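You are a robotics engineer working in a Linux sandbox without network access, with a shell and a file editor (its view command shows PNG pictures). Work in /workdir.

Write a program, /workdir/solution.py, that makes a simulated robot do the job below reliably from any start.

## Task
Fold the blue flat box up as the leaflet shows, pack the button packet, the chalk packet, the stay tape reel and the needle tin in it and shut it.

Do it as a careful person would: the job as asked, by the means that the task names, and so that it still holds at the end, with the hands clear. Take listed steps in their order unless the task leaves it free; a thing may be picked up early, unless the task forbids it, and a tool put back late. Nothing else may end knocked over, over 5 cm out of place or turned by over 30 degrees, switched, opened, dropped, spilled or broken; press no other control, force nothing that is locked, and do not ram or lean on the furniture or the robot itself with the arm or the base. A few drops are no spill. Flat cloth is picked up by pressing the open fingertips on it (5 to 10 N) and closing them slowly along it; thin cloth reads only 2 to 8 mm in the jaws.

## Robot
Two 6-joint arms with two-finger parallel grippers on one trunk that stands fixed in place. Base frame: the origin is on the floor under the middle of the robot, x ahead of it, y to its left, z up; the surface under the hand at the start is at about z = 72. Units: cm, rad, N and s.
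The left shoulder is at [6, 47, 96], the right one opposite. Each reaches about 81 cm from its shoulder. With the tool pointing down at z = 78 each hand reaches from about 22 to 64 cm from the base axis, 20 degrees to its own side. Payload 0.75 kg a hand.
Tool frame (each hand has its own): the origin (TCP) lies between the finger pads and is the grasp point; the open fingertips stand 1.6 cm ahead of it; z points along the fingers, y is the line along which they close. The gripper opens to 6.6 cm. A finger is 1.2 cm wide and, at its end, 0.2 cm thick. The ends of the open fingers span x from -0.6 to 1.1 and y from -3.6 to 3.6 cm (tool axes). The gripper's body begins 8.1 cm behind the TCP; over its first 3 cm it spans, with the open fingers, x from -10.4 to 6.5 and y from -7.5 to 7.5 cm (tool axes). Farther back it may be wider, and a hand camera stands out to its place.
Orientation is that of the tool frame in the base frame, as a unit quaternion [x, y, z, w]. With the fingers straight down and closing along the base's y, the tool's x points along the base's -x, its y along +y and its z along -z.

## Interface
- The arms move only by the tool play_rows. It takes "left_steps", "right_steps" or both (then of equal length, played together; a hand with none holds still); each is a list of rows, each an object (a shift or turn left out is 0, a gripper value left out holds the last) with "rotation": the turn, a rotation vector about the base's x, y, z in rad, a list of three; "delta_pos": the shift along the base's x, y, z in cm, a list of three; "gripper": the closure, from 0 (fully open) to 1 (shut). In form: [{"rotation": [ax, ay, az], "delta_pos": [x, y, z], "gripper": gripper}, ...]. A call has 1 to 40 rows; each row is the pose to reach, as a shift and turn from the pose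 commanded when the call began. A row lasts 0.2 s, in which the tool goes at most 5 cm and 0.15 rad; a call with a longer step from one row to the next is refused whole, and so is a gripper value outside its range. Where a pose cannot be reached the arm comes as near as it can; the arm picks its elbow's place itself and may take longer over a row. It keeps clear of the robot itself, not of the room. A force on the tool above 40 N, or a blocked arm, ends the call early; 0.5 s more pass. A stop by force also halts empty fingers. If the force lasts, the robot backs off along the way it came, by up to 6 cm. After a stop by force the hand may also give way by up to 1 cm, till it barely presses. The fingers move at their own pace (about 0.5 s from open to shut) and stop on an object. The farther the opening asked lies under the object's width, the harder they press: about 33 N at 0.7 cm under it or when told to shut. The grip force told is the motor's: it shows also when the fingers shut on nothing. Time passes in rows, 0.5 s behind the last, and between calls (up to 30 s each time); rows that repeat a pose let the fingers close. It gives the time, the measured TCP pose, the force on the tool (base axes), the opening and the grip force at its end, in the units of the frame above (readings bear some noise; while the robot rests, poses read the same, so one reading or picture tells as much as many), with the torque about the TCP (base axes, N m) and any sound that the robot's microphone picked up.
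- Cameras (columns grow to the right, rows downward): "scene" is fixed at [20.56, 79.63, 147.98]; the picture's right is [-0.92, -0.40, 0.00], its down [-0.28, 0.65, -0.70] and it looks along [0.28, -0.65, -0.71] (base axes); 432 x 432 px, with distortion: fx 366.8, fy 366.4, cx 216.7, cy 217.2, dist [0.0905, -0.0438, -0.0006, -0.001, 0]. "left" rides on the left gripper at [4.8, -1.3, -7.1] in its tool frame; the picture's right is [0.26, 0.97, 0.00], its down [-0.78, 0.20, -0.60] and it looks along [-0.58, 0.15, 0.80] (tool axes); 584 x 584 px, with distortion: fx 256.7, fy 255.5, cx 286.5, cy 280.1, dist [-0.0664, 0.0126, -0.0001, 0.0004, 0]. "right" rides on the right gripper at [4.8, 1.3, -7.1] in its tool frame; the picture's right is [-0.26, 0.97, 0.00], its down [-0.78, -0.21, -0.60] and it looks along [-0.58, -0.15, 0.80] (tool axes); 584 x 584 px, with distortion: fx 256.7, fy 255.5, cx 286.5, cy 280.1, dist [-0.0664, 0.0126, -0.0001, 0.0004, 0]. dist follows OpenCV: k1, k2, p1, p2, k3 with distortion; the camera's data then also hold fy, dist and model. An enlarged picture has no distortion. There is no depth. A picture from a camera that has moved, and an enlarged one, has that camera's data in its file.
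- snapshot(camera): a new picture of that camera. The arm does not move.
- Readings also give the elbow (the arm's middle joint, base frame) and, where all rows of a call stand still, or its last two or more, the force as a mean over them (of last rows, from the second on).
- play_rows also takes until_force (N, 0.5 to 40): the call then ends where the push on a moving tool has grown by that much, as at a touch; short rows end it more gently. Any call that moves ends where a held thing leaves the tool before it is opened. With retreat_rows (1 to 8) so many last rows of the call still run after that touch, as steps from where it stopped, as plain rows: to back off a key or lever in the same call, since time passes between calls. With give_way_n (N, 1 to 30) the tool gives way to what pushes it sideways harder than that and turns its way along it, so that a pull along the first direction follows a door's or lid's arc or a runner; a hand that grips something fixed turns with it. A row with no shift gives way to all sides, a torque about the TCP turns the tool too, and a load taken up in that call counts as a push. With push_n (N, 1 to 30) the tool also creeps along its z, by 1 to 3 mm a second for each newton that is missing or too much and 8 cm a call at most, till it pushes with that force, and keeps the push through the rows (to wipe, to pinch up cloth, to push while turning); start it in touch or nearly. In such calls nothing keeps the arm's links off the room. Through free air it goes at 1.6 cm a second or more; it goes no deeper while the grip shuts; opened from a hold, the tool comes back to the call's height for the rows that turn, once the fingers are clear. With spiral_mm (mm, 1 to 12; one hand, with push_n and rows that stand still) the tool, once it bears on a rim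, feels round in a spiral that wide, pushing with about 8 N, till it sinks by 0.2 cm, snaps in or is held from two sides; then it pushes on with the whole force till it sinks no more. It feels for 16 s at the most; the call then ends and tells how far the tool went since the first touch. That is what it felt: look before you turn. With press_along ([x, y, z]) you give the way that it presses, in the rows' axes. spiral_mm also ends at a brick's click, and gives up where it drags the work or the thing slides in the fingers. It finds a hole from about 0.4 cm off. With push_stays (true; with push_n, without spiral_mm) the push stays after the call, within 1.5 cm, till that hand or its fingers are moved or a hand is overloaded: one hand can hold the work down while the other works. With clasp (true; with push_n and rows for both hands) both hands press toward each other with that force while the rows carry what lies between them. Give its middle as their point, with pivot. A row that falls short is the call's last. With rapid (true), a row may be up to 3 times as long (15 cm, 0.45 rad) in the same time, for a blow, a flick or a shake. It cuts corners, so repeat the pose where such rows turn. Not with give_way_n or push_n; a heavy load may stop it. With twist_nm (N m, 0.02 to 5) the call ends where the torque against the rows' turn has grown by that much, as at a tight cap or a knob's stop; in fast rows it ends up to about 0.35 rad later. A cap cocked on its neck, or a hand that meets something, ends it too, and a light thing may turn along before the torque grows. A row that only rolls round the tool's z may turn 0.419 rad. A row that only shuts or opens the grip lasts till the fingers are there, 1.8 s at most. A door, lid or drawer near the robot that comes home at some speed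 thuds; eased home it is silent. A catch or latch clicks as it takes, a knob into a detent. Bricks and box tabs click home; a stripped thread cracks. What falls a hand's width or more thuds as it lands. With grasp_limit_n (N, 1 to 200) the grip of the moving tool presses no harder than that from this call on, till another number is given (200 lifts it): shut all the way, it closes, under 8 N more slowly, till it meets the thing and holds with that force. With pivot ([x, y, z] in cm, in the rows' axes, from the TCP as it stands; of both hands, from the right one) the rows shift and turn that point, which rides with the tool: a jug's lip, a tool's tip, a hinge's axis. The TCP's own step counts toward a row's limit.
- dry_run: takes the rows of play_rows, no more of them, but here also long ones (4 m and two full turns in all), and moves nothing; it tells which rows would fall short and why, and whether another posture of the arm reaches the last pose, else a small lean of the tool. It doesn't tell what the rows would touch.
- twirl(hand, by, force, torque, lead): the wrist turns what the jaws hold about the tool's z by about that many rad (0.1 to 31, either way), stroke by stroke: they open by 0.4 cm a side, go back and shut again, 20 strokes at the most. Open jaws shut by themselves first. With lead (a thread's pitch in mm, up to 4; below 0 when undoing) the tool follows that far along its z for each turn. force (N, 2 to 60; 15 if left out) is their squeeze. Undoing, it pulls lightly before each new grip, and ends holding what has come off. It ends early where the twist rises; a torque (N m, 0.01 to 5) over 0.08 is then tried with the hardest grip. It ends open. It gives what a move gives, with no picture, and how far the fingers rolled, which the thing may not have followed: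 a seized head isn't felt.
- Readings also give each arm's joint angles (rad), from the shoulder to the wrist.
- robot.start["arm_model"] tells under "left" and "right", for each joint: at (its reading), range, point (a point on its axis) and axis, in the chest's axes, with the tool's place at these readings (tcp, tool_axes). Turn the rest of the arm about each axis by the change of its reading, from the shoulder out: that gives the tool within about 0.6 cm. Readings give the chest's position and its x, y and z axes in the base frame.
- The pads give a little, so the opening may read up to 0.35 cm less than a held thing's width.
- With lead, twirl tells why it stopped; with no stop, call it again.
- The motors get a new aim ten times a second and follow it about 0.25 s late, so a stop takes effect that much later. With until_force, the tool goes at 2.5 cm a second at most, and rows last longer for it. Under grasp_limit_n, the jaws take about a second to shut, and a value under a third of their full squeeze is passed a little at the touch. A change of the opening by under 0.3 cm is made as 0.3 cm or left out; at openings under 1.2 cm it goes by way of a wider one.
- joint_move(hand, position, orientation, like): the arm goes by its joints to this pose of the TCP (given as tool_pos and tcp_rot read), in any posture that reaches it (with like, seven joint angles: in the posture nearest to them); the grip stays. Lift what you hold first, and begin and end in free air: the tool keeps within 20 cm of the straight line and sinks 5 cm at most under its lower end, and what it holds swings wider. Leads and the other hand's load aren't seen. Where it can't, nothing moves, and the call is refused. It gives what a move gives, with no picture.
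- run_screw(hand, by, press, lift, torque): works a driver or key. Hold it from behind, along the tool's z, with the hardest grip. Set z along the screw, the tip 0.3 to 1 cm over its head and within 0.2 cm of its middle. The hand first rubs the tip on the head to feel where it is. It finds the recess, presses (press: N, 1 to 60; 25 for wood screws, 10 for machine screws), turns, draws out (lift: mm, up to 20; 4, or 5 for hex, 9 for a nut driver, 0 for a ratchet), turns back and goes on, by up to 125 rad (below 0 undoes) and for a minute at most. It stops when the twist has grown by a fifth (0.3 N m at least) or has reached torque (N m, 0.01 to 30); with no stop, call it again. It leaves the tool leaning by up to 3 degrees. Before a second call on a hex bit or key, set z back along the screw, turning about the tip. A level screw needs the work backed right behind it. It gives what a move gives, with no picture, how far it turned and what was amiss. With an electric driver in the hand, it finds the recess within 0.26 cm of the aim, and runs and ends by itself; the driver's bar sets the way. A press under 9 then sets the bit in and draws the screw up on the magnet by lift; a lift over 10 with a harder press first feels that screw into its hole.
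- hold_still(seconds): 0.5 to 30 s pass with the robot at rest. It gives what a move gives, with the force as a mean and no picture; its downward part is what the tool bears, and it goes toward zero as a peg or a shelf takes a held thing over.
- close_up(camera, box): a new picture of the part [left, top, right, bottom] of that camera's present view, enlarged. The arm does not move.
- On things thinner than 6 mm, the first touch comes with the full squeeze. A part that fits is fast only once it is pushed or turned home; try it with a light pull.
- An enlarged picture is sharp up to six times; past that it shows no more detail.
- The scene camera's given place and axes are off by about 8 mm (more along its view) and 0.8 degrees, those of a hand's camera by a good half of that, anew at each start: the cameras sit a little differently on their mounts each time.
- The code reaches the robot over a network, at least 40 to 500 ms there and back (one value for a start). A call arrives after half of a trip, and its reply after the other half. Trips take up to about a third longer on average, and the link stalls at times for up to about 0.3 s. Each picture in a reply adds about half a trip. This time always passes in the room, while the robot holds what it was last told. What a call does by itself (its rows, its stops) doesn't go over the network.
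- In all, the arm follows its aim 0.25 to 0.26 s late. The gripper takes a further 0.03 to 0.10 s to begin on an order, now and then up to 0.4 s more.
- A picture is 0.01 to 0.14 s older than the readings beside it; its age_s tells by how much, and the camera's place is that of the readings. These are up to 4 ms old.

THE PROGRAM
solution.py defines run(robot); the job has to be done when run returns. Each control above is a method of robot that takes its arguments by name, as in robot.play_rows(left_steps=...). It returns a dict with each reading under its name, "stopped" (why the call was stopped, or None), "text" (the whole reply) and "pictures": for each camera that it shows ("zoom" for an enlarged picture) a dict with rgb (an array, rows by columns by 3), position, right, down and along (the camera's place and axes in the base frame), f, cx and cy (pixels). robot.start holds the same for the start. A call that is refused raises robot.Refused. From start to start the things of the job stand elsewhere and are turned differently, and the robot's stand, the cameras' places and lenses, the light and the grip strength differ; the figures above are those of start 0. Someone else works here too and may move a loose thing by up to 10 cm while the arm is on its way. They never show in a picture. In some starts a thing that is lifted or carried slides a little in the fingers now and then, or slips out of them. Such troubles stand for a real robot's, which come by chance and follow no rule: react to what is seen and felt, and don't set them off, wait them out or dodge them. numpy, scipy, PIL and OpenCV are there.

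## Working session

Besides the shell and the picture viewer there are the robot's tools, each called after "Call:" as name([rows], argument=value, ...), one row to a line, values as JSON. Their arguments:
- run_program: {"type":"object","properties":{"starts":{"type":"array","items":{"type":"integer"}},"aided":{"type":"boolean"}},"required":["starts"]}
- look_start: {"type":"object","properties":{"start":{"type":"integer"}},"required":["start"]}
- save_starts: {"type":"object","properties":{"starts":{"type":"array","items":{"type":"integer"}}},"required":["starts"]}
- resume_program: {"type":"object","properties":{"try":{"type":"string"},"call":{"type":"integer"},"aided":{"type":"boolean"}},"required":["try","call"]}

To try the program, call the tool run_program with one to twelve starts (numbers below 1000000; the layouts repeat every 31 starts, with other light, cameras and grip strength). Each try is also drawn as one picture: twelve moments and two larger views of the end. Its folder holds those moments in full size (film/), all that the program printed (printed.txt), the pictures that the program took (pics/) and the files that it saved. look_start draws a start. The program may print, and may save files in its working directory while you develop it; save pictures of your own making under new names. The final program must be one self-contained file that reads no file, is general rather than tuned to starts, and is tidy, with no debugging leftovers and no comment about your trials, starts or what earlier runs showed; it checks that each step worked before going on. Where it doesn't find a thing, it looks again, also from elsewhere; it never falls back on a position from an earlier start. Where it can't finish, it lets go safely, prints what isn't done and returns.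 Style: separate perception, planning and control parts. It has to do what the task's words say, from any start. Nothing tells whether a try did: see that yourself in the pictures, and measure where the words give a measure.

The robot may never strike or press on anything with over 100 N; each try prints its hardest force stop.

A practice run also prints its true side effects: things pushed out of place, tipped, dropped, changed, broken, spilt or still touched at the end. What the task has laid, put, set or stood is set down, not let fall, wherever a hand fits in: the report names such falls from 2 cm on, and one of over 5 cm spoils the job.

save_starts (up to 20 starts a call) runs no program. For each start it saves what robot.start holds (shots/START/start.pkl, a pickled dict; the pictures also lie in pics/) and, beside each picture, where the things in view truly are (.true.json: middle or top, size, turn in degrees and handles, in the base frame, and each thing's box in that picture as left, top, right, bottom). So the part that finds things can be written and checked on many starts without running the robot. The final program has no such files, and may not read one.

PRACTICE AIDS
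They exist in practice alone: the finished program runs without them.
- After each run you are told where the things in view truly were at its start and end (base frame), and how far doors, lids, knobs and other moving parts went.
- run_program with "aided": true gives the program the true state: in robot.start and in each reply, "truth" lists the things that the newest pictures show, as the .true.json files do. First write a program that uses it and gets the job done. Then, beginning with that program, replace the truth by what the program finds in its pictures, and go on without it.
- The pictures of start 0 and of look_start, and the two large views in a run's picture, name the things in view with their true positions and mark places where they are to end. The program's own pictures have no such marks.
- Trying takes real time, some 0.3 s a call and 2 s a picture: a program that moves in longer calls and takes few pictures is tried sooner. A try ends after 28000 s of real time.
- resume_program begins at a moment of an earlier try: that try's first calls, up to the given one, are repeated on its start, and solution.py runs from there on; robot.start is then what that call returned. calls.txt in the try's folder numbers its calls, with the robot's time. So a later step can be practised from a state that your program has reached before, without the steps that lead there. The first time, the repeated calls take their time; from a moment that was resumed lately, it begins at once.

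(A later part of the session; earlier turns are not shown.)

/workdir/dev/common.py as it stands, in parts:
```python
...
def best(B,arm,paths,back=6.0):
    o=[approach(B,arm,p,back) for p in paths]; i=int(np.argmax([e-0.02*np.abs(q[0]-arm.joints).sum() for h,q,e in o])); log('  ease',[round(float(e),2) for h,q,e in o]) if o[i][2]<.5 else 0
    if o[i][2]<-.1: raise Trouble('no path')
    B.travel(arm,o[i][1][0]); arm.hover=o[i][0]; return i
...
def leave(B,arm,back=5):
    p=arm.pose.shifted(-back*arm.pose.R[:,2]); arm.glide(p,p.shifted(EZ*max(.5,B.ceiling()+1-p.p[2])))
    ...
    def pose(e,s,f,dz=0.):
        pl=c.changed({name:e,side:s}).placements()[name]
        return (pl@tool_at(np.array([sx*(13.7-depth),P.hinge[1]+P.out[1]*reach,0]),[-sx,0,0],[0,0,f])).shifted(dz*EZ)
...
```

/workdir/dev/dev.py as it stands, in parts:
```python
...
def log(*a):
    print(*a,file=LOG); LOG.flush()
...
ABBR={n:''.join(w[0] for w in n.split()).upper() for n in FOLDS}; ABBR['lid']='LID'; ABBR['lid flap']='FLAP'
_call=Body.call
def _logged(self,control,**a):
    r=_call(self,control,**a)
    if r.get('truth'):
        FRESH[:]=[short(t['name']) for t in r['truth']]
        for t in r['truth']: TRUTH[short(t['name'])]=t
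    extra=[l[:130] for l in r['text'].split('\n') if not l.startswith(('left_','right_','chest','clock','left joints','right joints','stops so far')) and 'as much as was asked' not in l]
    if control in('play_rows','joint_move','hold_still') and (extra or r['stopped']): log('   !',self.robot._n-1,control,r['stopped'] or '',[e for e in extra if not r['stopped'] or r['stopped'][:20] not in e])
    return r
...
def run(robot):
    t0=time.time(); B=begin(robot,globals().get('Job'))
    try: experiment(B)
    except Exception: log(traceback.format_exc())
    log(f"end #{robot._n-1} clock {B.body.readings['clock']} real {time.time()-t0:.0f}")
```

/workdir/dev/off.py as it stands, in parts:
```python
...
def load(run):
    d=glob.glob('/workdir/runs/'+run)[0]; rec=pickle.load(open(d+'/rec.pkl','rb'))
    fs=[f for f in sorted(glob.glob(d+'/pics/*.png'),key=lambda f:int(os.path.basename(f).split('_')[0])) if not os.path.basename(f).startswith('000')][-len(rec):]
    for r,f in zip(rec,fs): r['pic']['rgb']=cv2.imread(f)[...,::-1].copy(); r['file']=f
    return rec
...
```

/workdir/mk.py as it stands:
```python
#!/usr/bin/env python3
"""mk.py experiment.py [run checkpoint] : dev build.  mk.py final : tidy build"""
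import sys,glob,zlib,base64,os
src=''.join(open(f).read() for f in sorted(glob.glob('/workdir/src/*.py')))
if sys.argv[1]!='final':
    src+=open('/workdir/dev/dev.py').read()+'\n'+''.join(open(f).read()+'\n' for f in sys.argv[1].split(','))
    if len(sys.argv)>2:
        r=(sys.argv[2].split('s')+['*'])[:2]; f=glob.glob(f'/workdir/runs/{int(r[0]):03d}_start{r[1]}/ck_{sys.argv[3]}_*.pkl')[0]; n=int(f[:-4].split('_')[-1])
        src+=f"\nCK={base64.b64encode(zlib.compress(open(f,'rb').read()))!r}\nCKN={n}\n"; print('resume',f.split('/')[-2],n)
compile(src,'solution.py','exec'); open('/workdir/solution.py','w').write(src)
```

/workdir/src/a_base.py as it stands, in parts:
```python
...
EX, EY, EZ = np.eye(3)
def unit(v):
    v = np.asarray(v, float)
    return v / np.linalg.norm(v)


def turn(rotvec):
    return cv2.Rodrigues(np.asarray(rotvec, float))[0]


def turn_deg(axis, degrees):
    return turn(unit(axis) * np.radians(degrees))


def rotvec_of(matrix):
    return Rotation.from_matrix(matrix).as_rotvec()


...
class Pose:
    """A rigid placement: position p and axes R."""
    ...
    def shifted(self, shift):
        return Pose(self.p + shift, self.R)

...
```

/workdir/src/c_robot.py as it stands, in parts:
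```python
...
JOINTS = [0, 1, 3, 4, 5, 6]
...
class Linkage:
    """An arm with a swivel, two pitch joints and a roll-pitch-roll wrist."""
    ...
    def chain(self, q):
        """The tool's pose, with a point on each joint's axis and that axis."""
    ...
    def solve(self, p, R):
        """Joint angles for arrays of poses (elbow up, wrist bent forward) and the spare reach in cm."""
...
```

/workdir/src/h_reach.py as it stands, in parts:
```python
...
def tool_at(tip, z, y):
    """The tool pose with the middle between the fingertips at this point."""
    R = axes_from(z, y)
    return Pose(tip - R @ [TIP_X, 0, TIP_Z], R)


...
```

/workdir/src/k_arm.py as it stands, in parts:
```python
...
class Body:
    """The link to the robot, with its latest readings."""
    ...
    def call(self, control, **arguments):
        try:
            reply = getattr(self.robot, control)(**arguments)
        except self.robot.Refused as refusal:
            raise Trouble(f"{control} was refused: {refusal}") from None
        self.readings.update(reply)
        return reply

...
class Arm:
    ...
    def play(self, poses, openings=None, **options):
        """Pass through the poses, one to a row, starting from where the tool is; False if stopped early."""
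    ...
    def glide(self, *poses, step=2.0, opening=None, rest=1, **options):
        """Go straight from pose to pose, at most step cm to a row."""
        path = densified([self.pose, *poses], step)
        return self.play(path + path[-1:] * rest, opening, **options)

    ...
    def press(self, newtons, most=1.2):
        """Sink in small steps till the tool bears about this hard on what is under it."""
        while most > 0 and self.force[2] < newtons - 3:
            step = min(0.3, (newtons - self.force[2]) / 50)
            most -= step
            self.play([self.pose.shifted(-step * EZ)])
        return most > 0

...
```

```bash
cd /workdir; cat src/e_tracker.py src/f_search.py; sed -n 1,80p src/d_vision.py
```

```text
# ---------------------------------------------------------------- perception: calibration and tracking

BLOCK = {"left": slice(0, 12), "right": slice(12, 24), "scene": slice(24, 30)}
PLACE, ANGLES, UNKNOWNS = slice(30, 36), slice(36, 36 + len(FOLDS)), 36 + len(FOLDS)
HAND_SPREAD = [*np.radians([0.6, 0.6, 0.8, 2.0, 2.0, 3.0]), 0.45, 0.45, 0.45, *np.radians([0.4] * 3)]
SCENE_SPREAD = [1.0, 1.0, 1.0, *np.radians([0.8] * 3)]
SHAKE_SPREAD = np.array([0.05, 0.05, 0.05, *np.radians([0.1] * 3)])


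class Tracker:
    """One joint estimate of the arms' joint offsets, the cameras' mounts and the carton's state."""

    def __init__(self, linkages, mounts):
        self.linkages, self.mounts = linkages, mounts
        self.errors = np.zeros(30)
        self.carton = Carton.on_table(0, 0, 0)
        self.cov = np.diag(np.square([*HAND_SPREAD, *HAND_SPREAD, *SCENE_SPREAD, 3, 3, 0.1, 1e-3, 1e-3, 0.1,
                                      *[2e-3] * len(FOLDS)]))

    def offsets(self, hand):
        return self.errors[BLOCK[hand]][:6]

    def mount(self, hand):
        error = self.errors[BLOCK[hand]]
        return Pose(self.mounts[hand].p + error[6:9], turn(error[9:]) @ self.mounts[hand].R)

    def camera(self, picture):
        """Where the picture was really taken, and how that pose moves with the calibration."""
        error = self.errors[BLOCK[picture.camera]]
        if picture.camera == "scene":
            return Pose(picture.pose.p + error[:3], turn(error[3:]) @ picture.pose.R), np.eye(6)
        linkage = self.linkages[picture.camera]
        tool, points, axes = linkage.chain(picture.joints + error[:6])
        told = linkage.tool(picture.joints).inverse() @ picture.pose
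        pose = tool @ Pose(told.p + error[6:9], turn(error[9:]) @ told.R)
        by_joints = np.vstack([np.cross(axes, pose.p - points).T, axes.T])
        return pose, np.hstack([by_joints, np.kron(np.eye(2), tool.R)])

    def expect(self, carton, shift, yaw, folds):
        """Take the carton to be about like this, give or take cm, degrees and degrees for the named folds."""
        self.carton = carton
        spread = np.zeros(UNKNOWNS)
        spread[PLACE] = shift, shift, 0, 0, 0, np.radians(yaw)
        spread[ANGLES] = np.radians([folds.get(name, 0.0) for name in FOLDS])
        self.cov = self.cov + np.diag(spread ** 2)

    def doubt(self, name):
        return np.degrees(np.sqrt(np.diag(self.cov)[ANGLES][FOLDS.index(name)]))

    def apply(self, errors, carton, change):
        self.errors = errors + change[:30]
        pose = Pose(carton.pose.p + change[PLACE][:3], turn(change[PLACE][3:]) @ carton.pose.R)
        angles = {name: carton.angles[name] + step for name, step in zip(FOLDS, np.degrees(change[ANGLES]))}
        self.carton = Carton(pose, angles)

    def edge_rows(self, picture, shake, reach):
        """Linear equations from one picture: by the unknowns, by its own shake, and the misses."""
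        camera, by_errors = self.camera(picture)
        camera = Pose(camera.p + shake[:3], turn(shake[3:]) @ camera.R)
        chosen, points, slopes, misses = edge_evidence(picture, camera, self.carton, reach)
        found = np.isfinite(misses)
        chosen, points, slopes, misses = chosen[found], points[found], slopes[found], misses[found]
        by_camera = -np.hstack([slopes, np.cross(points - camera.p, slopes)])
        rows = np.zeros((len(misses), UNKNOWNS))
        rows[:, BLOCK[picture.camera]] = by_camera @ by_errors
        rows[:, PLACE] = np.hstack([slopes, np.cross(points - self.carton.pose.p, slopes)])
        placed = self.carton.placements()
        hinges = np.array([placed[name](PANELS[name].hinge) for name in FOLDS])
        axes = np.array([placed[name].R @ PANELS[name].axis for name in FOLDS])
        swing = np.cross(axes, points[:, None] - hinges)
        rows[:, ANGLES] = np.einsum("nfi,ni->nf", swing, slopes) * RIM_MOVED_BY[chosen]
        return rows, by_camera, misses

    def fit(self, pictures, reaches, guess=None):
        """Correct everything by the carton's edges, seeking them within ever fewer pixels."""
        errors, carton, prior = self.errors, self.carton, np.linalg.inv(self.cov)
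        state = np.zeros(UNKNOWNS + 6 * len(pictures))
        if guess is not None:
            state[PLACE] = np.r_[guess.pose.p - carton.pose.p, rotvec_of(guess.pose.R @ carton.pose.R.T)]
            state[ANGLES] = np.radians([guess.angles[name] - carton.angles[name] for name in FOLDS])
        stiffness = np.diag(np.r_[np.zeros(UNKNOWNS), np.tile(SHAKE_SPREAD ** -2, len(pictures))])
        stiffness[:UNKNOWNS, :UNKNOWNS] = prior
        for reach in reaches:
            self.apply(errors, carton, state)
            blocks, misses = [], []
            for index, picture in enumerate(pictures):
                own = slice(UNKNOWNS + 6 * index, UNKNOWNS + 6 * index + 6)
                rows, by_camera, miss = self.edge_rows(picture, state[own], reach)
                blocks.append(np.pad(rows, ((0, 0), (0, 6 * len(pictures)))))
                blocks[-1][:, own] = by_camera
                misses.append(miss)
            rows, misses, step = np.vstack(blocks), np.concatenate(misses), np.zeros(len(state))
            for _ in range(4):
                weights = 1 / (1 + ((misses - rows @ step) / (0.3 * reach)) ** 2) / (1.0 + 0.4 * reach) ** 2
                information = stiffness + rows.T @ (rows * weights[:, None])
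                step = np.linalg.solve(information, rows.T @ (weights * misses) - stiffness @ state)
            state = state + step
        self.apply(errors, carton, state)
        self.cov = np.linalg.inv(information)[:UNKNOWNS, :UNKNOWNS]

    def fit_fingertips(self, hand, pictures):
        """Correct a hand camera's mount by where it shows the fingertips."""
        for point, pixel in find_fingertips(pictures, self.mount(hand)):
            mount = self.mount(hand)
            slopes = pictures[0].slopes(point[None], mount)[0]
            rows = np.zeros((2, UNKNOWNS))
            rows[:, BLOCK[hand]][:, 6:] = -np.hstack([slopes, np.cross(point - mount.p, slopes)])
            gain = self.cov @ rows.T @ np.linalg.inv(rows @ self.cov @ rows.T + 1.2 ** 2 * np.eye(2))
            self.apply(self.errors, self.carton, gain @ (pixel - pictures[0].project(point, mount)))
            self.cov = self.cov - gain @ rows @ self.cov

    def agreement(self, pictures, carton=None, fold=None):
        """How many rim points (of those that a fold moves) lie on an edge, and how many should show."""
        hits = total = 0
        for picture in pictures:
            chosen, _, _, misses = edge_evidence(picture, self.camera(picture)[0], carton or self.carton, 3)
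            counted = RIM_MOVED_BY[chosen, FOLDS.index(fold)] if fold else np.ones(len(chosen), bool)
            hits, total = hits + (np.abs(misses[counted]) < 2.5).sum(), total + counted.sum()
        return hits, total


# ---------------------------------------------------------------- perception: finding the carton

CELL = 0.5
GRID_X, GRID_Y = np.meshgrid(np.arange(-10, 100, CELL), np.arange(-70, 90, CELL))
GRID_ORIGIN = np.array([GRID_X[0, 0], GRID_Y[0, 0]])


def seen_from_above(picture, camera, image, height=TABLE_Z, outside=0.0):
    """A map of the picture laid out on the level grid at this height."""
    points = np.stack([GRID_X, GRID_Y, np.full_like(GRID_X, height)], -1)
    pixels = picture.project(points, camera)
    sight = points - camera.p
    pixels[sight @ camera.R[:, 2] < 0.45 * np.linalg.norm(sight, axis=-1)] = -9
    return sample(image, pixels, outside)


def blank_guesses(tracker, pictures):
    """The two likeliest poses of the flat blank, end for end; none if too little of it shows."""
    votes = np.zeros(GRID_X.shape, np.float32)
    for picture in pictures:
        vote = (2 * picture.card - 1) * (1 - picture.hidden)
        votes += seen_from_above(picture, tracker.camera(picture)[0], vote) / len(pictures)
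    half, matches = int(32 / CELL), []
    padded = np.pad(votes, half)
    for yaw in np.arange(-180, 180, 4.0):
        shape = np.zeros((2 * half + 1, 2 * half + 1), np.float32)
        for corners in Carton.on_table(0, 0, yaw).corners().values():
            cv2.fillConvexPoly(shape, np.int32((corners[:, :2] / CELL + half) * 16), 1.0, shift=4)
        _, score, _, cell = cv2.minMaxLoc(cv2.matchTemplate(padded, shape, cv2.TM_CCORR))
        matches.append((score / shape.sum(), yaw, np.array(cell) * CELL + GRID_ORIGIN))
    best = max(matches, key=lambda match: match[0])
    other = max((m for m in matches if abs(wrap_deg(m[1] - best[1])) > 120), key=lambda match: match[0])
    return [Carton.on_table(*place, yaw) for _, yaw, place in (best, other)] if best[0] > 0.15 else []


class Silhouettes:
    """Scores how well a carton's outline covers the blue in some pictures."""

    SHRINK = 3

    def __init__(self, tracker, pictures):
        self.views = [(picture, tracker.camera(picture)[0], cv2.resize(
            (2 * picture.card - 1) * (1 - picture.hidden), None, fx=1 / self.SHRINK, fy=1 / self.SHRINK,
            interpolation=cv2.INTER_AREA)) for picture in pictures]

    def score(self, carton):
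        outlines = [np.linspace(c, np.roll(c, -1, 0), 3, endpoint=False, axis=1).reshape(-1, 3)
                    for c in carton.corners().values()]
        points, cuts = np.vstack(outlines), np.cumsum([len(outline) for outline in outlines])[:-1]
        total = 0.0
        for picture, camera, votes in self.views:
            pixels = np.clip((picture.project(points, camera) + 0.5) / self.SHRINK - 0.5, -1e3, 1e3)
            shape = np.zeros(votes.shape, np.uint8)
            for outline in np.split(np.int32(pixels * 16), cuts):
                cv2.fillPoly(shape, [outline], 1, shift=4)
            total += votes[shape > 0].sum()
        return total

    def climb(self, carton, folds, steps=(4.0, 2.0, 1.0, 0.5, 0.25)):
        """The best cover near this carton, by shifting it, turning it and bending the named folds."""
        def varied(base, kind, amount):
            if kind in FOLDS:
                return base.changed({kind: base.angles[kind] + 6 * amount})
            shift, yaw = {"x": (EX, 0), "y": (EY, 0), "yaw": (0 * EX, 3)}[kind]
            return base.changed(pose=Pose(base.pose.p + amount * shift, turn_deg(EZ, yaw * amount) @ base.pose.R))

        best = self.score(carton)
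        for step in steps:
            for _ in range(8):
                before = best
                for kind in ["x", "y", "yaw"] + (list(folds) if step <= 2.0 else []):
                    for trial in (varied(carton, kind, step), varied(carton, kind, -step)):
                        score = self.score(trial)
                        if score > best + 3:
                            best, carton = score, trial
                            break
                if best == before:
                    break
        return carton


def scan_fold(tracker, pictures, carton, name, span):
    """The carton with one fold set to where its edges show best."""
    def merit(angle):
        hits, total = tracker.agreement(pictures, carton.changed({name: angle}), name)
        return (hits - 0.35 * total) - 4 * ((angle - tracker.carton.angles[name]) / span) ** 2

    angles = tracker.carton.angles[name] + np.arange(-span, span + 1, 3.0)
    return carton.changed({name: max(angles[(angles > -25) & (angles < 185)], key=merit)})


def follow_carton(tracker, pictures):
    """Bring the tracker up to date with new pictures; gives the share of the rim that it then finds."""
    loose = [name for name in FOLDS if tracker.doubt(name) > 4]
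    guess = Silhouettes(tracker, pictures).climb(tracker.carton, loose)
    trial = copy.copy(tracker)
    trial.fit(pictures, (10, 7, 5, 3), guess)
    guess = trial.carton
    for name in loose:
        guess = scan_fold(tracker, pictures, guess, name, min(3 * tracker.doubt(name), 75))
    tracker.fit(pictures, (6, 5, 4, 3, 3), guess)
    hits, total = tracker.agreement(pictures)
    return hits / max(total, 60)


# ---------------------------------------------------------------- perception: pictures and edges

def disc(radius):
    return cv2.getStructuringElement(cv2.MORPH_ELLIPSE, (2 * radius + 1, 2 * radius + 1))


def sample(image, pixels, outside=0.0):
    pixels = np.float32(np.clip(pixels, -1e4, 1e4))
    return cv2.remap(image, pixels[..., 0], pixels[..., 1], cv2.INTER_LINEAR, borderValue=outside)


class Picture:
    """A camera picture with its lens, and maps of what is card and what is robot."""

    def __init__(self, camera, data, joints=None):
        self.camera, self.joints, self.rgb = camera, joints, data["rgb"]
        self.pose = Pose(data["position"], axes_from(data["along"], data["down"]))
        self.focal = np.array([data["f"], data.get("fy", data["f"])])
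        self.centre = np.array([data["cx"], data["cy"]])
        self.dist = np.array(data.get("dist", np.zeros(5)), float)
        self.size = np.array(self.rgb.shape[1::-1])
        self.smooth = cv2.GaussianBlur(np.float32(self.rgb), (0, 0), 0.8)
        red, green, blue = cv2.split(self.smooth)
        self.blue = blue - (red + green) / 2
        self.card = np.float32((blue > 1.04 * green + 1) & (blue + 6 > 1.4 * (red + 6)))
        self.chroma = self.smooth.max(-1) - self.smooth.min(-1)
        self.hidden = self.fingers = np.zeros_like(self.blue)
        grey = np.uint8((self.smooth.max(-1) < 115) & (self.chroma < 0.14 * self.smooth.max(-1) + 6))
        self.hide(cv2.morphologyEx(grey, cv2.MORPH_OPEN, disc(5)), 3)

    def hide(self, mask, margin):
        self.hidden = np.maximum(self.hidden, cv2.dilate(mask, disc(margin)))

    def hide_fingers(self, mount, opening, margin):
        mask = np.zeros(self.blue.shape, np.uint8)
        for side in (-1, 1):
            corners = finger_corners(opening, side)
            edges = np.linspace(corners[:-4], corners[4:], 6).reshape(-1, 3)
            edges = edges[mount.inverse()(edges)[:, 2] > 1.0]
            outline = np.vstack([self.project(edges, mount), [self.centre + [400 * side, 400]]])
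            cv2.fillConvexPoly(mask, cv2.convexHull(np.int32(outline)), 1)
        self.fingers = np.float32(mask)
        self.hide(mask, margin)

    def project(self, points, pose):
        """Pixels of points; far outside the picture for what is not ahead of the lens."""
        local = pose.inverse()(points)
        flat = local[..., :2] / np.maximum(local[..., 2:], 1e-3)
        r2 = np.minimum((flat ** 2).sum(-1, keepdims=True), 4.0)
        return flat * (1 + self.dist[0] * r2 + self.dist[1] * r2 ** 2) * self.focal + self.centre

    def slopes(self, points, pose):
        """Pixel change per cm of the points' motion."""
        pixels = self.project(points, pose)
        return np.stack([self.project(points + 0.01 * e, pose) - pixels for e in np.eye(3)], -1) * 100

    def rays(self, pixels, pose):
        bent = (np.asarray(pixels, float) - self.centre) / self.focal
        flat = bent
        for _ in range(8):
            r2 = (flat ** 2).sum(-1, keepdims=True)
            flat = bent / (1 + self.dist[0] * r2 + self.dist[1] * r2 ** 2)
        return np.concatenate([flat, np.ones_like(r2)], -1) @ pose.R.T

    def in_view(self, pixels, margin=0):
        return ((pixels >= margin) & (pixels < self.size - 1 - margin)).all(-1)


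def design_rim(spacing=0.45):
    """Points along all panel edges: panel, place, outward direction and the panel across a crease."""
    names, rim = list(PANELS), []
    for name, panel in PANELS.items():
        joined = [other for other in names if PANELS[other].parent == name or panel.parent == other]
        holes = [anticlockwise(slot)[::-1] for slot in SLOTS] if name == "floor" else []
        for outline in [panel.outline] + holes:
            for a, b in zip(outline, np.roll(outline, -1, 0)):
                count = int(np.linalg.norm(b - a) / spacing)
                outward = unit([b[1] - a[1], a[0] - b[0]])
```

View /workdir/start0/pics/000_scene.png

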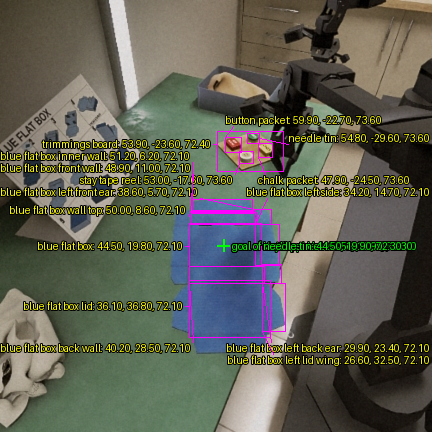

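```bash
cd /workdir; ls runs | tail -5; ls runs/027*; head -c 900 runs/027*/calls.txt; echo; cat runs/027*/log.txt | cut -c1-260 | head -30
```

```text
025_start17
025_start2
025_start7
026_start7
027_start7
calls.txt
film
film.png
log.txt
pics
printed.txt
solution.py
1 1.9 s joint_move
2 6.4 s joint_move
3 6.7 s snapshot
4 9.3 s joint_move
5 9.7 s snapshot
6 11.9 s joint_move
7 12.2 s snapshot
8 14.6 s joint_move
9 14.9 s snapshot
10 18.2 s joint_move
11 18.5 s snapshot
12 21.4 s joint_move
13 21.7 s snapshot
14 24.7 s joint_move
15 25.0 s snapshot
16 25.6 s close_up
17 27.6 s hold_still
18 30.0 s joint_move
19 31.8 s play_rows
20 33.0 s play_rows
21 34.4 s play_rows
22 35.6 s play_rows
23 36.6 s play_rows
24 42.5 s play_rows
25 44.2 s play_rows
26 45.2 s play_rows
27 46.2 s play_rows
28 47.2 s play_rows
29 48.2 s play_rows
30 49.2 s play_rows
31 50.4 s play_rows
32 51.5 s play_rows
33 53.5 s play_rows
34 55.1 s joint_move
35 55.5 s snapshot
36 57.5 s joint_move
37 59.3 s play_rows
38 60.5 s play_rows
39 61.8 s play_rows
40 63.2 s play_rows
41 64.2 s play_rows
42 70.0 s play_rows
43 71.0 s play_rows
44 72.9 s play_rows
45 73.9 s play_rows
46 75.4 s p
N7 yaw0 step3 tilt0 | M -0.05 in [-0.5   0.13] out [ 4.6  -0.16] w 5.11 F [ 5.  1. 23.] th0 0.0: 3>2.8/g7/0.00/21 6>6.7/g6/-0.04/20 9>10.0/g6/-0.04/22 12>13.0/g5/-0.08/24 15>16.8/g4/-0.08/29
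   ! 15 play_rows stopped in row 2 (left hand): the force on the tool passed its limit at 53 N (the readings are from after the stop); the commanded pose is now the measured one []
#18 look 0.97 E(35.3,27.3,-65.6)  | T(35.8,26.9,-66) 
N7 yaw35 step3 tilt0 | M -0.73 in [0.12 0.14] out [ 4.41 -0.16] w 5.23 F [ 3.  2. 22.] th0 0.8: 3>2.5/g6/-0.12/18 6>5.2/g6/-0.12/18 9>8.2/g6/-0.12/22 12>10.5/g5/-0.16/26 15>0.0/g0/-0.39/27
   ! 34 play_rows stopped in row 2 (left hand): the force on the tool passed its limit at 55 N (the readings are from after the stop); the commanded pose is now the measured one []
#37 look 0.93 E(36.3,27.1,-62.5)  | T(36.8,26.7,-63) 
N4 yaw0 step3 tilt0 | M -0.54 in [-0.85  0.13] out [ 4.56 -0.18] w 5.42 F [ 4.  1. 22.] th0 0.1: 3>3.4/g4/0.00/20 6>7.0/g3/0.00/22 9>10.4/g3/-0.04/20 12>12.7/g2/-0.04/25 15>2.1/g0/-1.36/16
#55 look 0.93 E(36.5,27.0,-62.6)  | T(37.0,26.6,-63) LS=2
   ! 71 play_rows stopped in row 1 (left hand): the force on the tool passed its limit at 40 N (the readings are from after the stop); the commanded pose is now the measured one []
N8 yaw35 step3 tilt0 | M -0.47 in [-0.14  0.12] out [ 4.58 -0.18] w 5.73 F [ 4.  3. 22.] th0 0.8: 3>3.0/g5/-0.04/20 6>6.1/g8/-0.07/21 9>9.4/g8/-0.07/26 12>12.3/g7/-0.11/26 15>15.7/g7/-0.11/30 18>18.4/g7/-0.11/35 21>4.2/g0/-0.35/3
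#75 look 0.96 E(37.4,26.7,-60.9) LS=3 | T(37.8,26.3,-61) LS=4
N8 yaw0 step25 tilt0 | M -0.32 in [0.66 0.15] out [ 4.78 -0.14] w 4.13 F [-2. -3. 13.] th0 0.0: 25>-0.0/g0/-0.03/19
#95 look 0.97 E(36.7,28.4,-62.7) LS=3 | T(37.1,28.0,-63) LS=4
end #95 clock 170.6 real 232
```

```bash
cd /workdir; python - <<'E'
s=open('dev/dev.py').read()
s=s.replace("    r=_call(self,control,**a)\n","    r=_call(self,control,**a)\n    CALLS.append((control,a,{k:v for k,v in r.items() if k not in('pictures','truth')}))\n")
s=s.replace("_call=Body.call\n","_call=Body.call; CALLS=[]\n")
s=s.replace("    log(f\"end #","    pickle.dump(CALLS,open('calls.pkl','wb'))\n    log(f\"end #")
open('dev/dev.py','w').write(s)
E
cat > dev/x.py <<'E'
DRAW=False
def experiment(B):
    arm=B.left; rng=np.random.default_rng(0); c=B.carton
    def raw(d,r=(0,0,0),n=2):
        B.body.call('play_rows',left_steps=[{'delta_pos':[float(v) for v in d],'rotation':[float(v) for v in r]}]*n)
    for tip,z,y in [(c.pose([0,0,0]),-EZ,EY),(c.pose([0,18,0]),unit([.2,.6,-1]),EX)]:
        p=tool_at(tip+.15*EZ,z,y); best(B,arm,[[p],[p@Pose(R=turn_deg(EZ,180))]][:1]); arm.glide(arm.hover,opening=0)
        for k in range(8): raw(rng.normal(0,.6,3),rng.normal(0,.04,3))
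        arm.glide(p.shifted(.5*EZ)); arm.play([p.shifted(-.3*EZ)]*2); arm.press(20)
        for e in(EX,EY):
            for s in(.4,-.8,.4): raw(e*s)
        for e in(EX,EY,EZ):
            for s in(.04,-.08,.04): raw(0*e,e*s)
        raw(EZ*.2); raw(-EZ*.2); raw(EZ*2); leave(B,arm)
    pickle.dump((B.start['arm_model'],B.start['chest position']),open('model.pkl','wb'))
E
./mk.py dev/common.py,dev/x.py 25s7 found
```

```text
resume 025_start7 17
```

Call:
resume_program(try="025_start7", call=17, aided=true)

```text
start 7: the program ran to its end; ended at 118 s after 72 calls; force stops 0; side effects: none; picture: runs/028_start7/film.png
truly, at the start (base frame, cm): blue flat box middle [35.7, 26.9, 72.1], turned -66.0 degrees; button packet middle [38.6, -11.1, 73.6], turned -164.0 degrees; blue flat box inside top [35.9, 26.9, 72.3], turned -66.0 degrees; chalk packet middle [32.7, -21.7, 73.6], turned -164.0 degrees; stay tape reel middle [30.3, -13.5, 73.6], turned -164.0 degrees; needle tin middle [40.9, -19.4, 73.6], turned -164.0 degrees; trimmings board middle [35.6, -16.4, 72.4], turned -164.0 degrees; blue flat box right side middle [40.5, 16.4, 72.1], turned to 0.0 degrees (shut 90.0, open 0.0); blue flat box right front ear middle [31.4, 12.3, 72.1], turned to -0.0 degrees (shut 90.0, open 0.0); blue flat box right back ear middle [49.3, 20.4, 72.1], turned to 0.0 degrees (shut 90.0, open 0.0); blue flat box front wall middle [26.8, 22.8, 72.1], turned to -0.0 degrees (shut 90.0, open 0.0); blue flat box wall top middle [24.4, 21.7, 72.1], turned to -0.0 degrees (shut 90.0, open 0.0); blue flat box back wall middle [44.7, 30.9, 72.1], turned to -0.0 degrees (shut 90.0, open 0.0); blue flat box inner wall middle [22.0, 20.6, 72.1], turned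 to 0.0 degrees (shut 90.0, open 0.0); blue flat box right lid wing middle [57.7, 25.3, 72.1], turned to 0.0 degrees (shut 90.0, open 0.0); blue flat box left side middle [31.0, 37.4, 72.1], turned to 0.0 degrees (shut 90.0, open 0.0)
truly, at the end (base frame, cm): blue flat box middle [36.1, 26.5, 72.2], turned -65.0 degrees; button packet middle [38.6, -11.1, 73.6], turned -164.0 degrees; blue flat box inside top [36.3, 26.6, 72.3], turned -65.0 degrees; chalk packet middle [32.7, -21.7, 73.6], turned -164.0 degrees; stay tape reel middle [30.3, -13.5, 73.6], turned -164.0 degrees; needle tin middle [40.9, -19.4, 73.6], turned -164.0 degrees; blue flat box lid middle [53.4, 34.4, 72.1], turned to 0.0 degrees (shut 90.0, open 0.0); blue flat box back wall middle [45.0, 30.6, 72.2], turned to -0.0 degrees (shut 90.0, open 0.0); blue flat box right lid wing middle [58.1, 25.0, 72.2], turned to 0.0 degrees (shut 90.0, open 0.0); blue flat box right back ear middle [49.8, 20.1, 72.2], turned to 0.0 degrees (shut 90.0, open 0.0); blue flat box lid flap middle [61.4, 38.1, 72.2], turned to 0.0 degrees (shut 90.0, open 0.0); blue flat box left lid wing middle [49.4, 44.1, 72.2], turned to 0.0 degrees (shut 90.0, open 0.0); blue flat box left back ear middle [40.2, 41.0, 72.2], turned to 0.0 degrees (shut 90.0, open 0.0); blue flat box right side middle [40.9, 16.0, 72.2], turned to 0.0 degrees (shut 90.0, open 0.0); blue flat box left side middle [31.4, 37.0, 72.2], turned to 0.0 degrees (shut 90.0, open 0.0); box leaflet middle [76.1, 27.3, 85.3], turned -98.0 degrees
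truly, parts that move: blue flat box right side turns from 90 (shut) to 0 (open) degrees: 0 at the start, 0 to 0 on the way, 0 at the end; blue flat box right front ear turns from 90 (shut) to 0 (open) degrees: -0 at the start, -0 to -0 on the way, 0 at the end; blue flat box right back ear turns from 90 (shut) to 0 (open) degrees: 0 at the start, 0 to 0 on the way, 0 at the end; blue flat box front wall turns from 90 (shut) to 0 (open) degrees: -0 at the start, -0 to -0 on the way, 0 at the end; blue flat box wall top turns from 90 (shut) to 0 (open) degrees: -0 at the start, -0 to -0 on the way, -0 at the end; blue flat box back wall turns from 90 (shut) to 0 (open) degrees: -0 at the start, -0 to -0 on the way, -0 at the end; blue flat box inner wall turns from 90 (shut) to 0 (open) degrees: 0 at the start, 0 to 0 on the way, -0 at the end; blue flat box right lid wing turns from 90 (shut) to 0 (open) degrees: 0 at the start, 0 to 0 on the way, 0 at the end
```

```bash
cd /workdir; cat > tmp/kid.py <<'E'
import pickle,glob,sys
exec(''.join(open(f).read() for f in sorted(glob.glob('/workdir/src/*.py'))))
np.set_printoptions(precision=2,suppress=True,linewidth=190)
d='/workdir/runs/028_start7/'; calls=pickle.load(open(d+'calls.pkl','rb')); am,ch=pickle.load(open(d+'model.pkl','rb'))
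L=Linkage(am['left'],np.array(ch)); cmd=None; E=[];T=[]
for n,(c,a,r) in enumerate(calls):
    if c=='joint_move': cmd=Pose(a['position'],Rotation.from_quat(a['orientation']).as_matrix())
    elif c=='play_rows':
        l=a['left_steps'][-1]; cmd=Pose(cmd.p+l['delta_pos'],turn(l['rotation'])@cmd.R)
    else: continue
    q=np.array(r['left_joint angles'])[JOINTS]; meas=Pose(r['left_tool_pos'],Rotation.from_quat(r['left_tcp_rot']).as_matrix())
    tool,pts,ax=L.chain(q); J=np.vstack([np.cross(ax,tool.p-pts).T,ax.T])
    e=np.linalg.solve(J,np.r_[cmd.p-meas.p,rotvec_of(cmd.R@meas.R.T)])
    W=np.r_[np.array(r['left_wrist_force'])/100,r['left_wrist_torque']]; tau=-J.T@W
    E.append(e);T.append(tau)
    if n%2==0 or 8<n<27: print(n,c[:4],(e*1000).round(0),tau,np.array(r['left_wrist_force']))
E=np.array(E);T=np.array(T)
for i in range(6):
    k=np.polyfit(E[:,i],T[:,i],1); print(i,k,np.std(T[:,i]-np.polyval(k,E[:,i])),np.std(T[:,i]))
E
python tmp/kid.py
```

```text
0 join [  7.  -7. -12.  -7.  -0.  -3.] [ 0.23 -0.2  -1.33 -0.01 -0.67 -0.1 ] [-2.9  2.4  0.9]
2 play [  7. -19.  -6.  -4.  -2.  10.] [ 0.1  -0.29  0.33  0.05  0.24  0.03] [ 1.5 -0.6 -1.3]
4 play [  6. -24.   3.  -0. -11.  -3.] [-0.19 -0.27  1.37 -0.08  0.77 -0.  ] [ 3.5 -3.  -2.8]
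6 play [ -2. -11.  -2.  -9.  -1.  10.] [-0.16  0.43  0.48 -0.03  0.12  0.  ] [ 0.4 -0.8  1. ]
8 play [  5. -22.  -5.  -7.   7.   7.] [ 0.33 -0.68  0.57  0.11  0.45 -0.  ] [ 2.9 -0.8 -3.4]
9 play [ -9.  -4. -18.   6.   2. -15.] [-0.12 -0.2  -1.36 -0.1  -0.67 -0.03] [-3.4  1.7  1.1]
10 play [ -1.  -7. -13.  -9.   2.  10.] [ 0.22 -0.25 -1.57  0.09 -0.82 -0.  ] [-3.1  2.8  1.8]
11 play [ 6. -0. -8. -7. -8. 10.] [-0.11  1.99 -0.92 -0.02 -1.01  0.01] [-4.4  2.6  8.7]
12 play [  6.   6.  -8.  -7. -14.  10.] [ 0.13  4.04 -0.57  0.09 -1.41  0.05] [-5.1  4.  15.7]
13 play [  5.   9.  -9.  -5. -14.   8.] [ 0.27  4.38 -0.47  0.12 -1.42  0.04] [-5.1  4.4 16.7]
14 play [  5.  10.  -9.  -5. -15.   8.] [ 0.27  5.01 -0.6   0.07 -1.66 -0.01] [-6.1  4.9 19.2]
15 play [ -0.  14. -17.  -7. -13.   5.] [-0.02  4.93 -1.81 -0.02 -2.19 -0.03] [-9.6  6.2 20.6]
16 play [ 12.   5.   3.  -6. -16.  13.] [ 0.54  5.52  1.47  0.23 -0.72  0.13] [-1.   2.9 17.7]
17 play [  5.  11.  -8.  -4. -12.   5.] [ 0.21  4.48 -0.98  0.08 -1.67  0.04] [-6.6  5.2 17.8]
18 play [ -3.   7.   0.  -7. -16.   1.] [-0.17  4.99  0.68 -0.15 -0.97 -0.04] [-3.7  1.8 17. ]
19 play [ 14.  12. -12.  -6. -14.  16.] [ 0.86  4.93 -1.67  0.38 -2.15  0.16] [-7.6  8.4 20.5]
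20 play [  5.   8.  -3.  -5. -19.   4.] [ 0.53  5.37  0.43  0.17 -1.27  0.05] [-3.4  4.2 18.9]
21 play [ -0.   8.  -4.  -2. -17.  -1.] [-0.1   4.62 -0.53 -0.14 -1.54 -0.04] [-6.2  3.7 17.5]
22 play [  5.   7.   1.   7. -23.   3.] [ 0.81  5.84  0.84  0.29 -1.1   0.1 ] [-2.5  4.7 20. ]
23 play [ 4. 11. -9. -5. -4.  5.] [-0.2   5.6  -0.16 -0.07 -1.48  0.03] [-6.5  3.8 20.3]
24 play [ 5. 10. -8. -6. -2. 15.] [ 0.11  4.4   0.23  0.04 -0.93  0.02] [-4.   3.1 15. ]
25 play [  1.   9.  -2.  -2. -21.   2.] [-0.27  6.22  0.2  -0.06 -1.56  0.06] [-6.   3.3 22.6]
26 play [ -0.  11. -10.   6.  -3.  -5.] [ 0.24  4.97 -0.13  0.08 -1.29  0.04] [-5.1  4.3 18. ]
28 play [  2.   7.  -1.  -1. -15.  -9.] [-0.14  3.95 -0.53 -0.14 -1.28 -0.07] [-5.7  3.1 15. ]
30 play [  1.   2.  -0.   1. -10.   7.] [ 0.03  4.38  1.28 -0.02 -0.53  0.05] [-1.2  1.1 13.8]
32 play [  1. -23.  -4.   3.   5.   4.] [ 0.17 -0.43  1.25  0.    0.84 -0.02] [ 3.6 -1.9 -3.7]
34 join [ -5. -10. -11.  -9.  -3.  -8.] [ 0.28 -0.41 -1.55 -0.36 -0.93 -0.05] [-4.5  2.3  0.8]
36 play [ -4. -13. -12.   1.   1.  -5.] [ 0.48 -0.34 -1.   -0.07 -0.68 -0.03] [-2.4  1.8  0.5]
38 play [  4. -37.  -8.   2.   5.  -6.] [ 0.03 -1.03  0.13 -0.05  0.54 -0.02] [ 2.1 -0.7 -3.1]
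40 play [ -7. -42.  -9.   5.  -2.  -1.] [-0.47 -1.4  -0.45 -0.14  0.23  0.11] [ 0.7 -1.1 -3.1]
42 play [  5. -37.   3.  -5.   3.   7.] [-0.82 -0.3   1.38 -0.01  1.18  0.01] [ 4.4 -3.1 -2.5]
44 play [  4. -13.  -8.  -4.   1.  -4.] [ 0.92 -0.33 -1.8  -0.19 -1.2  -0.02] [-4.8  3.4  2. ]
46 play [  8.   4. -10.  -2.  -7.   6.] [ 0.68  3.32 -0.65  0.23 -1.94 -0.02] [-6.4  3.3 10.8]
48 play [  7.   8.  -7.   0. -15.   9.] [ 0.19  5.08 -0.32  0.3  -2.41  0.02] [-8.3  2.8 15.4]
50 play [  6.  13. -12.   5. -12.   7.] [ 0.06  5.38  0.05  0.39 -2.34  0.02] [-7.5  2.2 15.7]
52 play [  5.  15. -10.   4. -17.  10.] [ 0.13  6.2  -0.    0.48 -2.67  0.04] [-8.9  2.9 18.1]
54 play [  9.   5.  13.  12. -10.   5.] [ 0.36  6.9   3.86  1.5  -0.36  0.06] [ 3.6 -0.3 13.4]
56 play [ -3.   9.   3.  13. -11.  -7.] [ 0.01  6.2   1.99  0.85 -1.33 -0.02] [-2.3  0.5 14.6]
58 play [  4.  10.  -1.  13. -11.  -5.] [ 0.48  6.54  2.41  1.07 -1.28 -0.02] [-0.8  1.  14.9]
60 play [  1.   7.   1.  26. -17. -10.] [ 0.15  6.9   2.66  1.19 -1.23  0.03] [-0.8  0.4 15.6]
62 play [ 4. 12. -3. 17. -6. -2.] [ 1.26  5.59  1.45  1.13 -1.46  0.01] [-2.2  3.5 13.5]
64 play [ 3. 11. -4. 17. -8. -4.] [ 0.77  5.45  1.4   1.01 -1.51  0.04] [-2.4  2.4 13.4]
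66 play [  6.   8.   6.   5. -17.  -3.] [-0.19  7.16  2.87  1.   -1.13 -0.06] [-0.9 -0.5 15.9]
68 play [ 3.  7. -4. 21. -2.  2.] [ 0.47  5.36  1.37  0.97 -1.35  0.11] [-2.7  2.1 13.1]
70 play [  4. -27.  -2.   6.   8.  -9.] [-0.5   0.85  2.23  0.4   1.29 -0.04] [ 5.7 -2.8 -1.5]
0 [40.74  0.08] 0.372989614434124 0.41421040319102426
1 [150.75   3.56] 1.32582652557102 2.840310712005987
2 [173.89   1.4 ] 0.7255428286814026 1.2454906610992857
3 [39.78  0.19] 0.25996731427811265 0.4324166942151659
4 [80.26 -0.37] 0.8082759367000639 1.0447530362051496
5 [3.9  0.01] 0.047250182345320066 0.05418730779687736
```

```bash
cd /workdir; grep -h -E "PRY|th |down" runs/026*/log.txt runs/025_start17/log.txt | cut -c1-150 | head -40; python - <<'E'
import pickle
c=pickle.load(open('/workdir/runs/028_start7/calls.pkl','rb'))
print(c[12][2]['text']); print([k for k in c[12][2]])
E
```

```text
PRY left side s0 0.15
#8 down 1 lean -3.5 in [-0.55  0.14] out [ 4.59 -0.17] F [ 3.  4. 26.] M -0.25 w 5.15 g 9 | T(35.8,26.8,-66) 
#9 th 13 w 5.1 lean 8.5 in [-0.81  0.17] out [4.33 0.94] F [1. 1. 7.] M 0.07 w 5.19 g 0 | T(36.1,26.6,-65) 
PRY left side s0 0.10
#21 down 1 lean -3.3 in [-0.7   0.14] out [ 4.52 -0.16] F [ 4.  2. 23.] M -0.12 w 5.23 g 4 | T(36.5,26.2,-65) 
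#22 th 12 w 5.2 lean 8.9 in [-0.89  0.11] out [3.96 0.87] F [12.  6. 31.] M 0.67 w 4.91 g 14 | T(36.9,25.9,-64) LS=12
#23 th 25 w 5.1 lean 19.9 in [-0.99  0.18] out [2.47 1.43] F [ 8.  3. 25.] M 0.26 w 3.67 g 0 | T(37.0,25.7,-64) 
PRY right side s0 0.15
#37 down 1 lean -2.9 in [-0.42  0.13] out [ 4.91 -0.14] F [-10.  -6.  20.] M 0.00 w 5.34 g 3 | T(37.3,25.2,-64) 
#38 th 13 w 5.3 lean 9.6 in [0.11 0.16] out [4.07 0.83] F [-1. -1. 18.] M 0.40 w 4.02 g 0 | T(37.3,25.4,-64) 
PRY right side s0 0.09
#55 down 3 lean -3.5 in [0.61 0.11] out [ 5.01 -0.15] F [-6. -3. 13.] M 0.01 w 4.41 g 5 | T(37.2,25.8,-65) 
#56 th 12 w 4.4 lean 9.6 in [0.59 0.17] out [4.89 0.9 ] F [ 7.  3. 10.] M 0.46 w 4.37 g 13 | T(37.2,25.8,-65) RS=13
#57 th 25 w 4.3 lean 20.0 in [0.44 0.18] out [4.07 1.5 ] F [ 7.  1. 10.] M 0.16 w 3.86 g 0 | T(37.0,26.0,-65) 
PRY left side s0 0.15
#29 th 18 w 5.2 lean 12.2 in [-0.81  0.21] out [4.25 1.31] F [ 6. -2. 19.] M 0.59 w 5.18 g 12 | T(41.5,20.5,-23) LS=18
#30 th 35 w 5.1 lean 28.8 in [-0.11  0.25] out [3.11 2.02] F [1. 0. 9.] M 0.01 w 3.67 g 0 | T(41.4,20.5,-24) LS=11
PRY left side s0 1.16
#46 th 30 w 4.8 lean 12.9 in [-0.94  0.26] out [3.76 1.34] F [ 4. -1. 19.] M 0.29 w 4.82 g 11 | T(41.8,20.3,-24) LS=29
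#47 th 48 w 4.7 lean 28.5 in [-0.58  0.31] out [3.23 2.38] F [ 5. -2. 15.] M 0.40 w 4.34 g 10 | T(41.9,20.3,-23) LS=42
#48 th 61 w 4.6 lean 40.6 in [-0.62  0.33] out [2.66 3.15] F [ 6. -0. 14.] M 0.29 w 4.32 g 11 | T(41.9,20.3,-23) LS=54
PRY right side s0 0.15
#67 th 18 w 5.0 lean 12.8 in [0.94 0.32] out [4.59 1.15] F [-3. -1. 17.] M 0.57 w 3.74 g 1 | T(43.0,19.6,-23) LS=24
PRY right side s0 0.16
#88 th 18 w 4.8 lean 12.6 in [1.34 0.32] out [4.74 1.08] F [-2.  0. 16.] M 0.49 w 3.48 g 2 | T(43.6,19.3,-23) LS=24
clock: 44.8
left_tool_pos: [36.19, 26.95, 73.96]
left_tcp_rot: [-0.001, 1.0, -0.018, 0.009]
left_wrist_force: [-5.1, 4.0, 15.7]
left_wrist_torque: [0.12, 0.2, -0.06]
left_grip_width: 0.0
left_grip_force: 25.0
left_joint angles: [0.574, 0.504, 0.0, 2.08, 0.042, 0.524, 0.541]
left_elbow: [22.48, 36.31, 119.39]
right_tool_pos: [29.86, -42.01, 101.56]
right_tcp_rot: [0.001, 1.0, -0.003, -0.008]
right_wrist_force: [0.7, 0.7, 0.0]
right_wrist_torque: [-0.01, -0.01, -0.02]
right_grip_width: 6.59
right_grip_force: 0.1
right_joint angles: [0.208, -0.358, 0.0, 2.084, -0.002, 1.431, 0.208]
right_elbow: [1.19, -47.99, 126.22]
left joints allow a turn about the tool's z of: [3.491, -2.443]
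chest position: [-0.04, -0.01, 95.99]
chest axes: [[1.0, 0.0, 0.0003], [0.0, 1.0, 0.0001], [-0.0003, -0.0001, 1.0]]
['stopped', 'text', 'clock', 'left_tool_pos', 'left_tcp_rot', 'left_wrist_force', 'left_wrist_torque', 'left_grip_width', 'left_grip_force', 'left_joint angles', 'left_elbow', 'right_tool_pos', 'right_tcp_rot', 'right_wrist_force', 'right_wrist_torque', 'right_grip_width', 'right_grip_force', 'right_joint angles', 'right_elbow', "left joints allow a turn about the tool's z of", 'chest position', 'chest axes']
```

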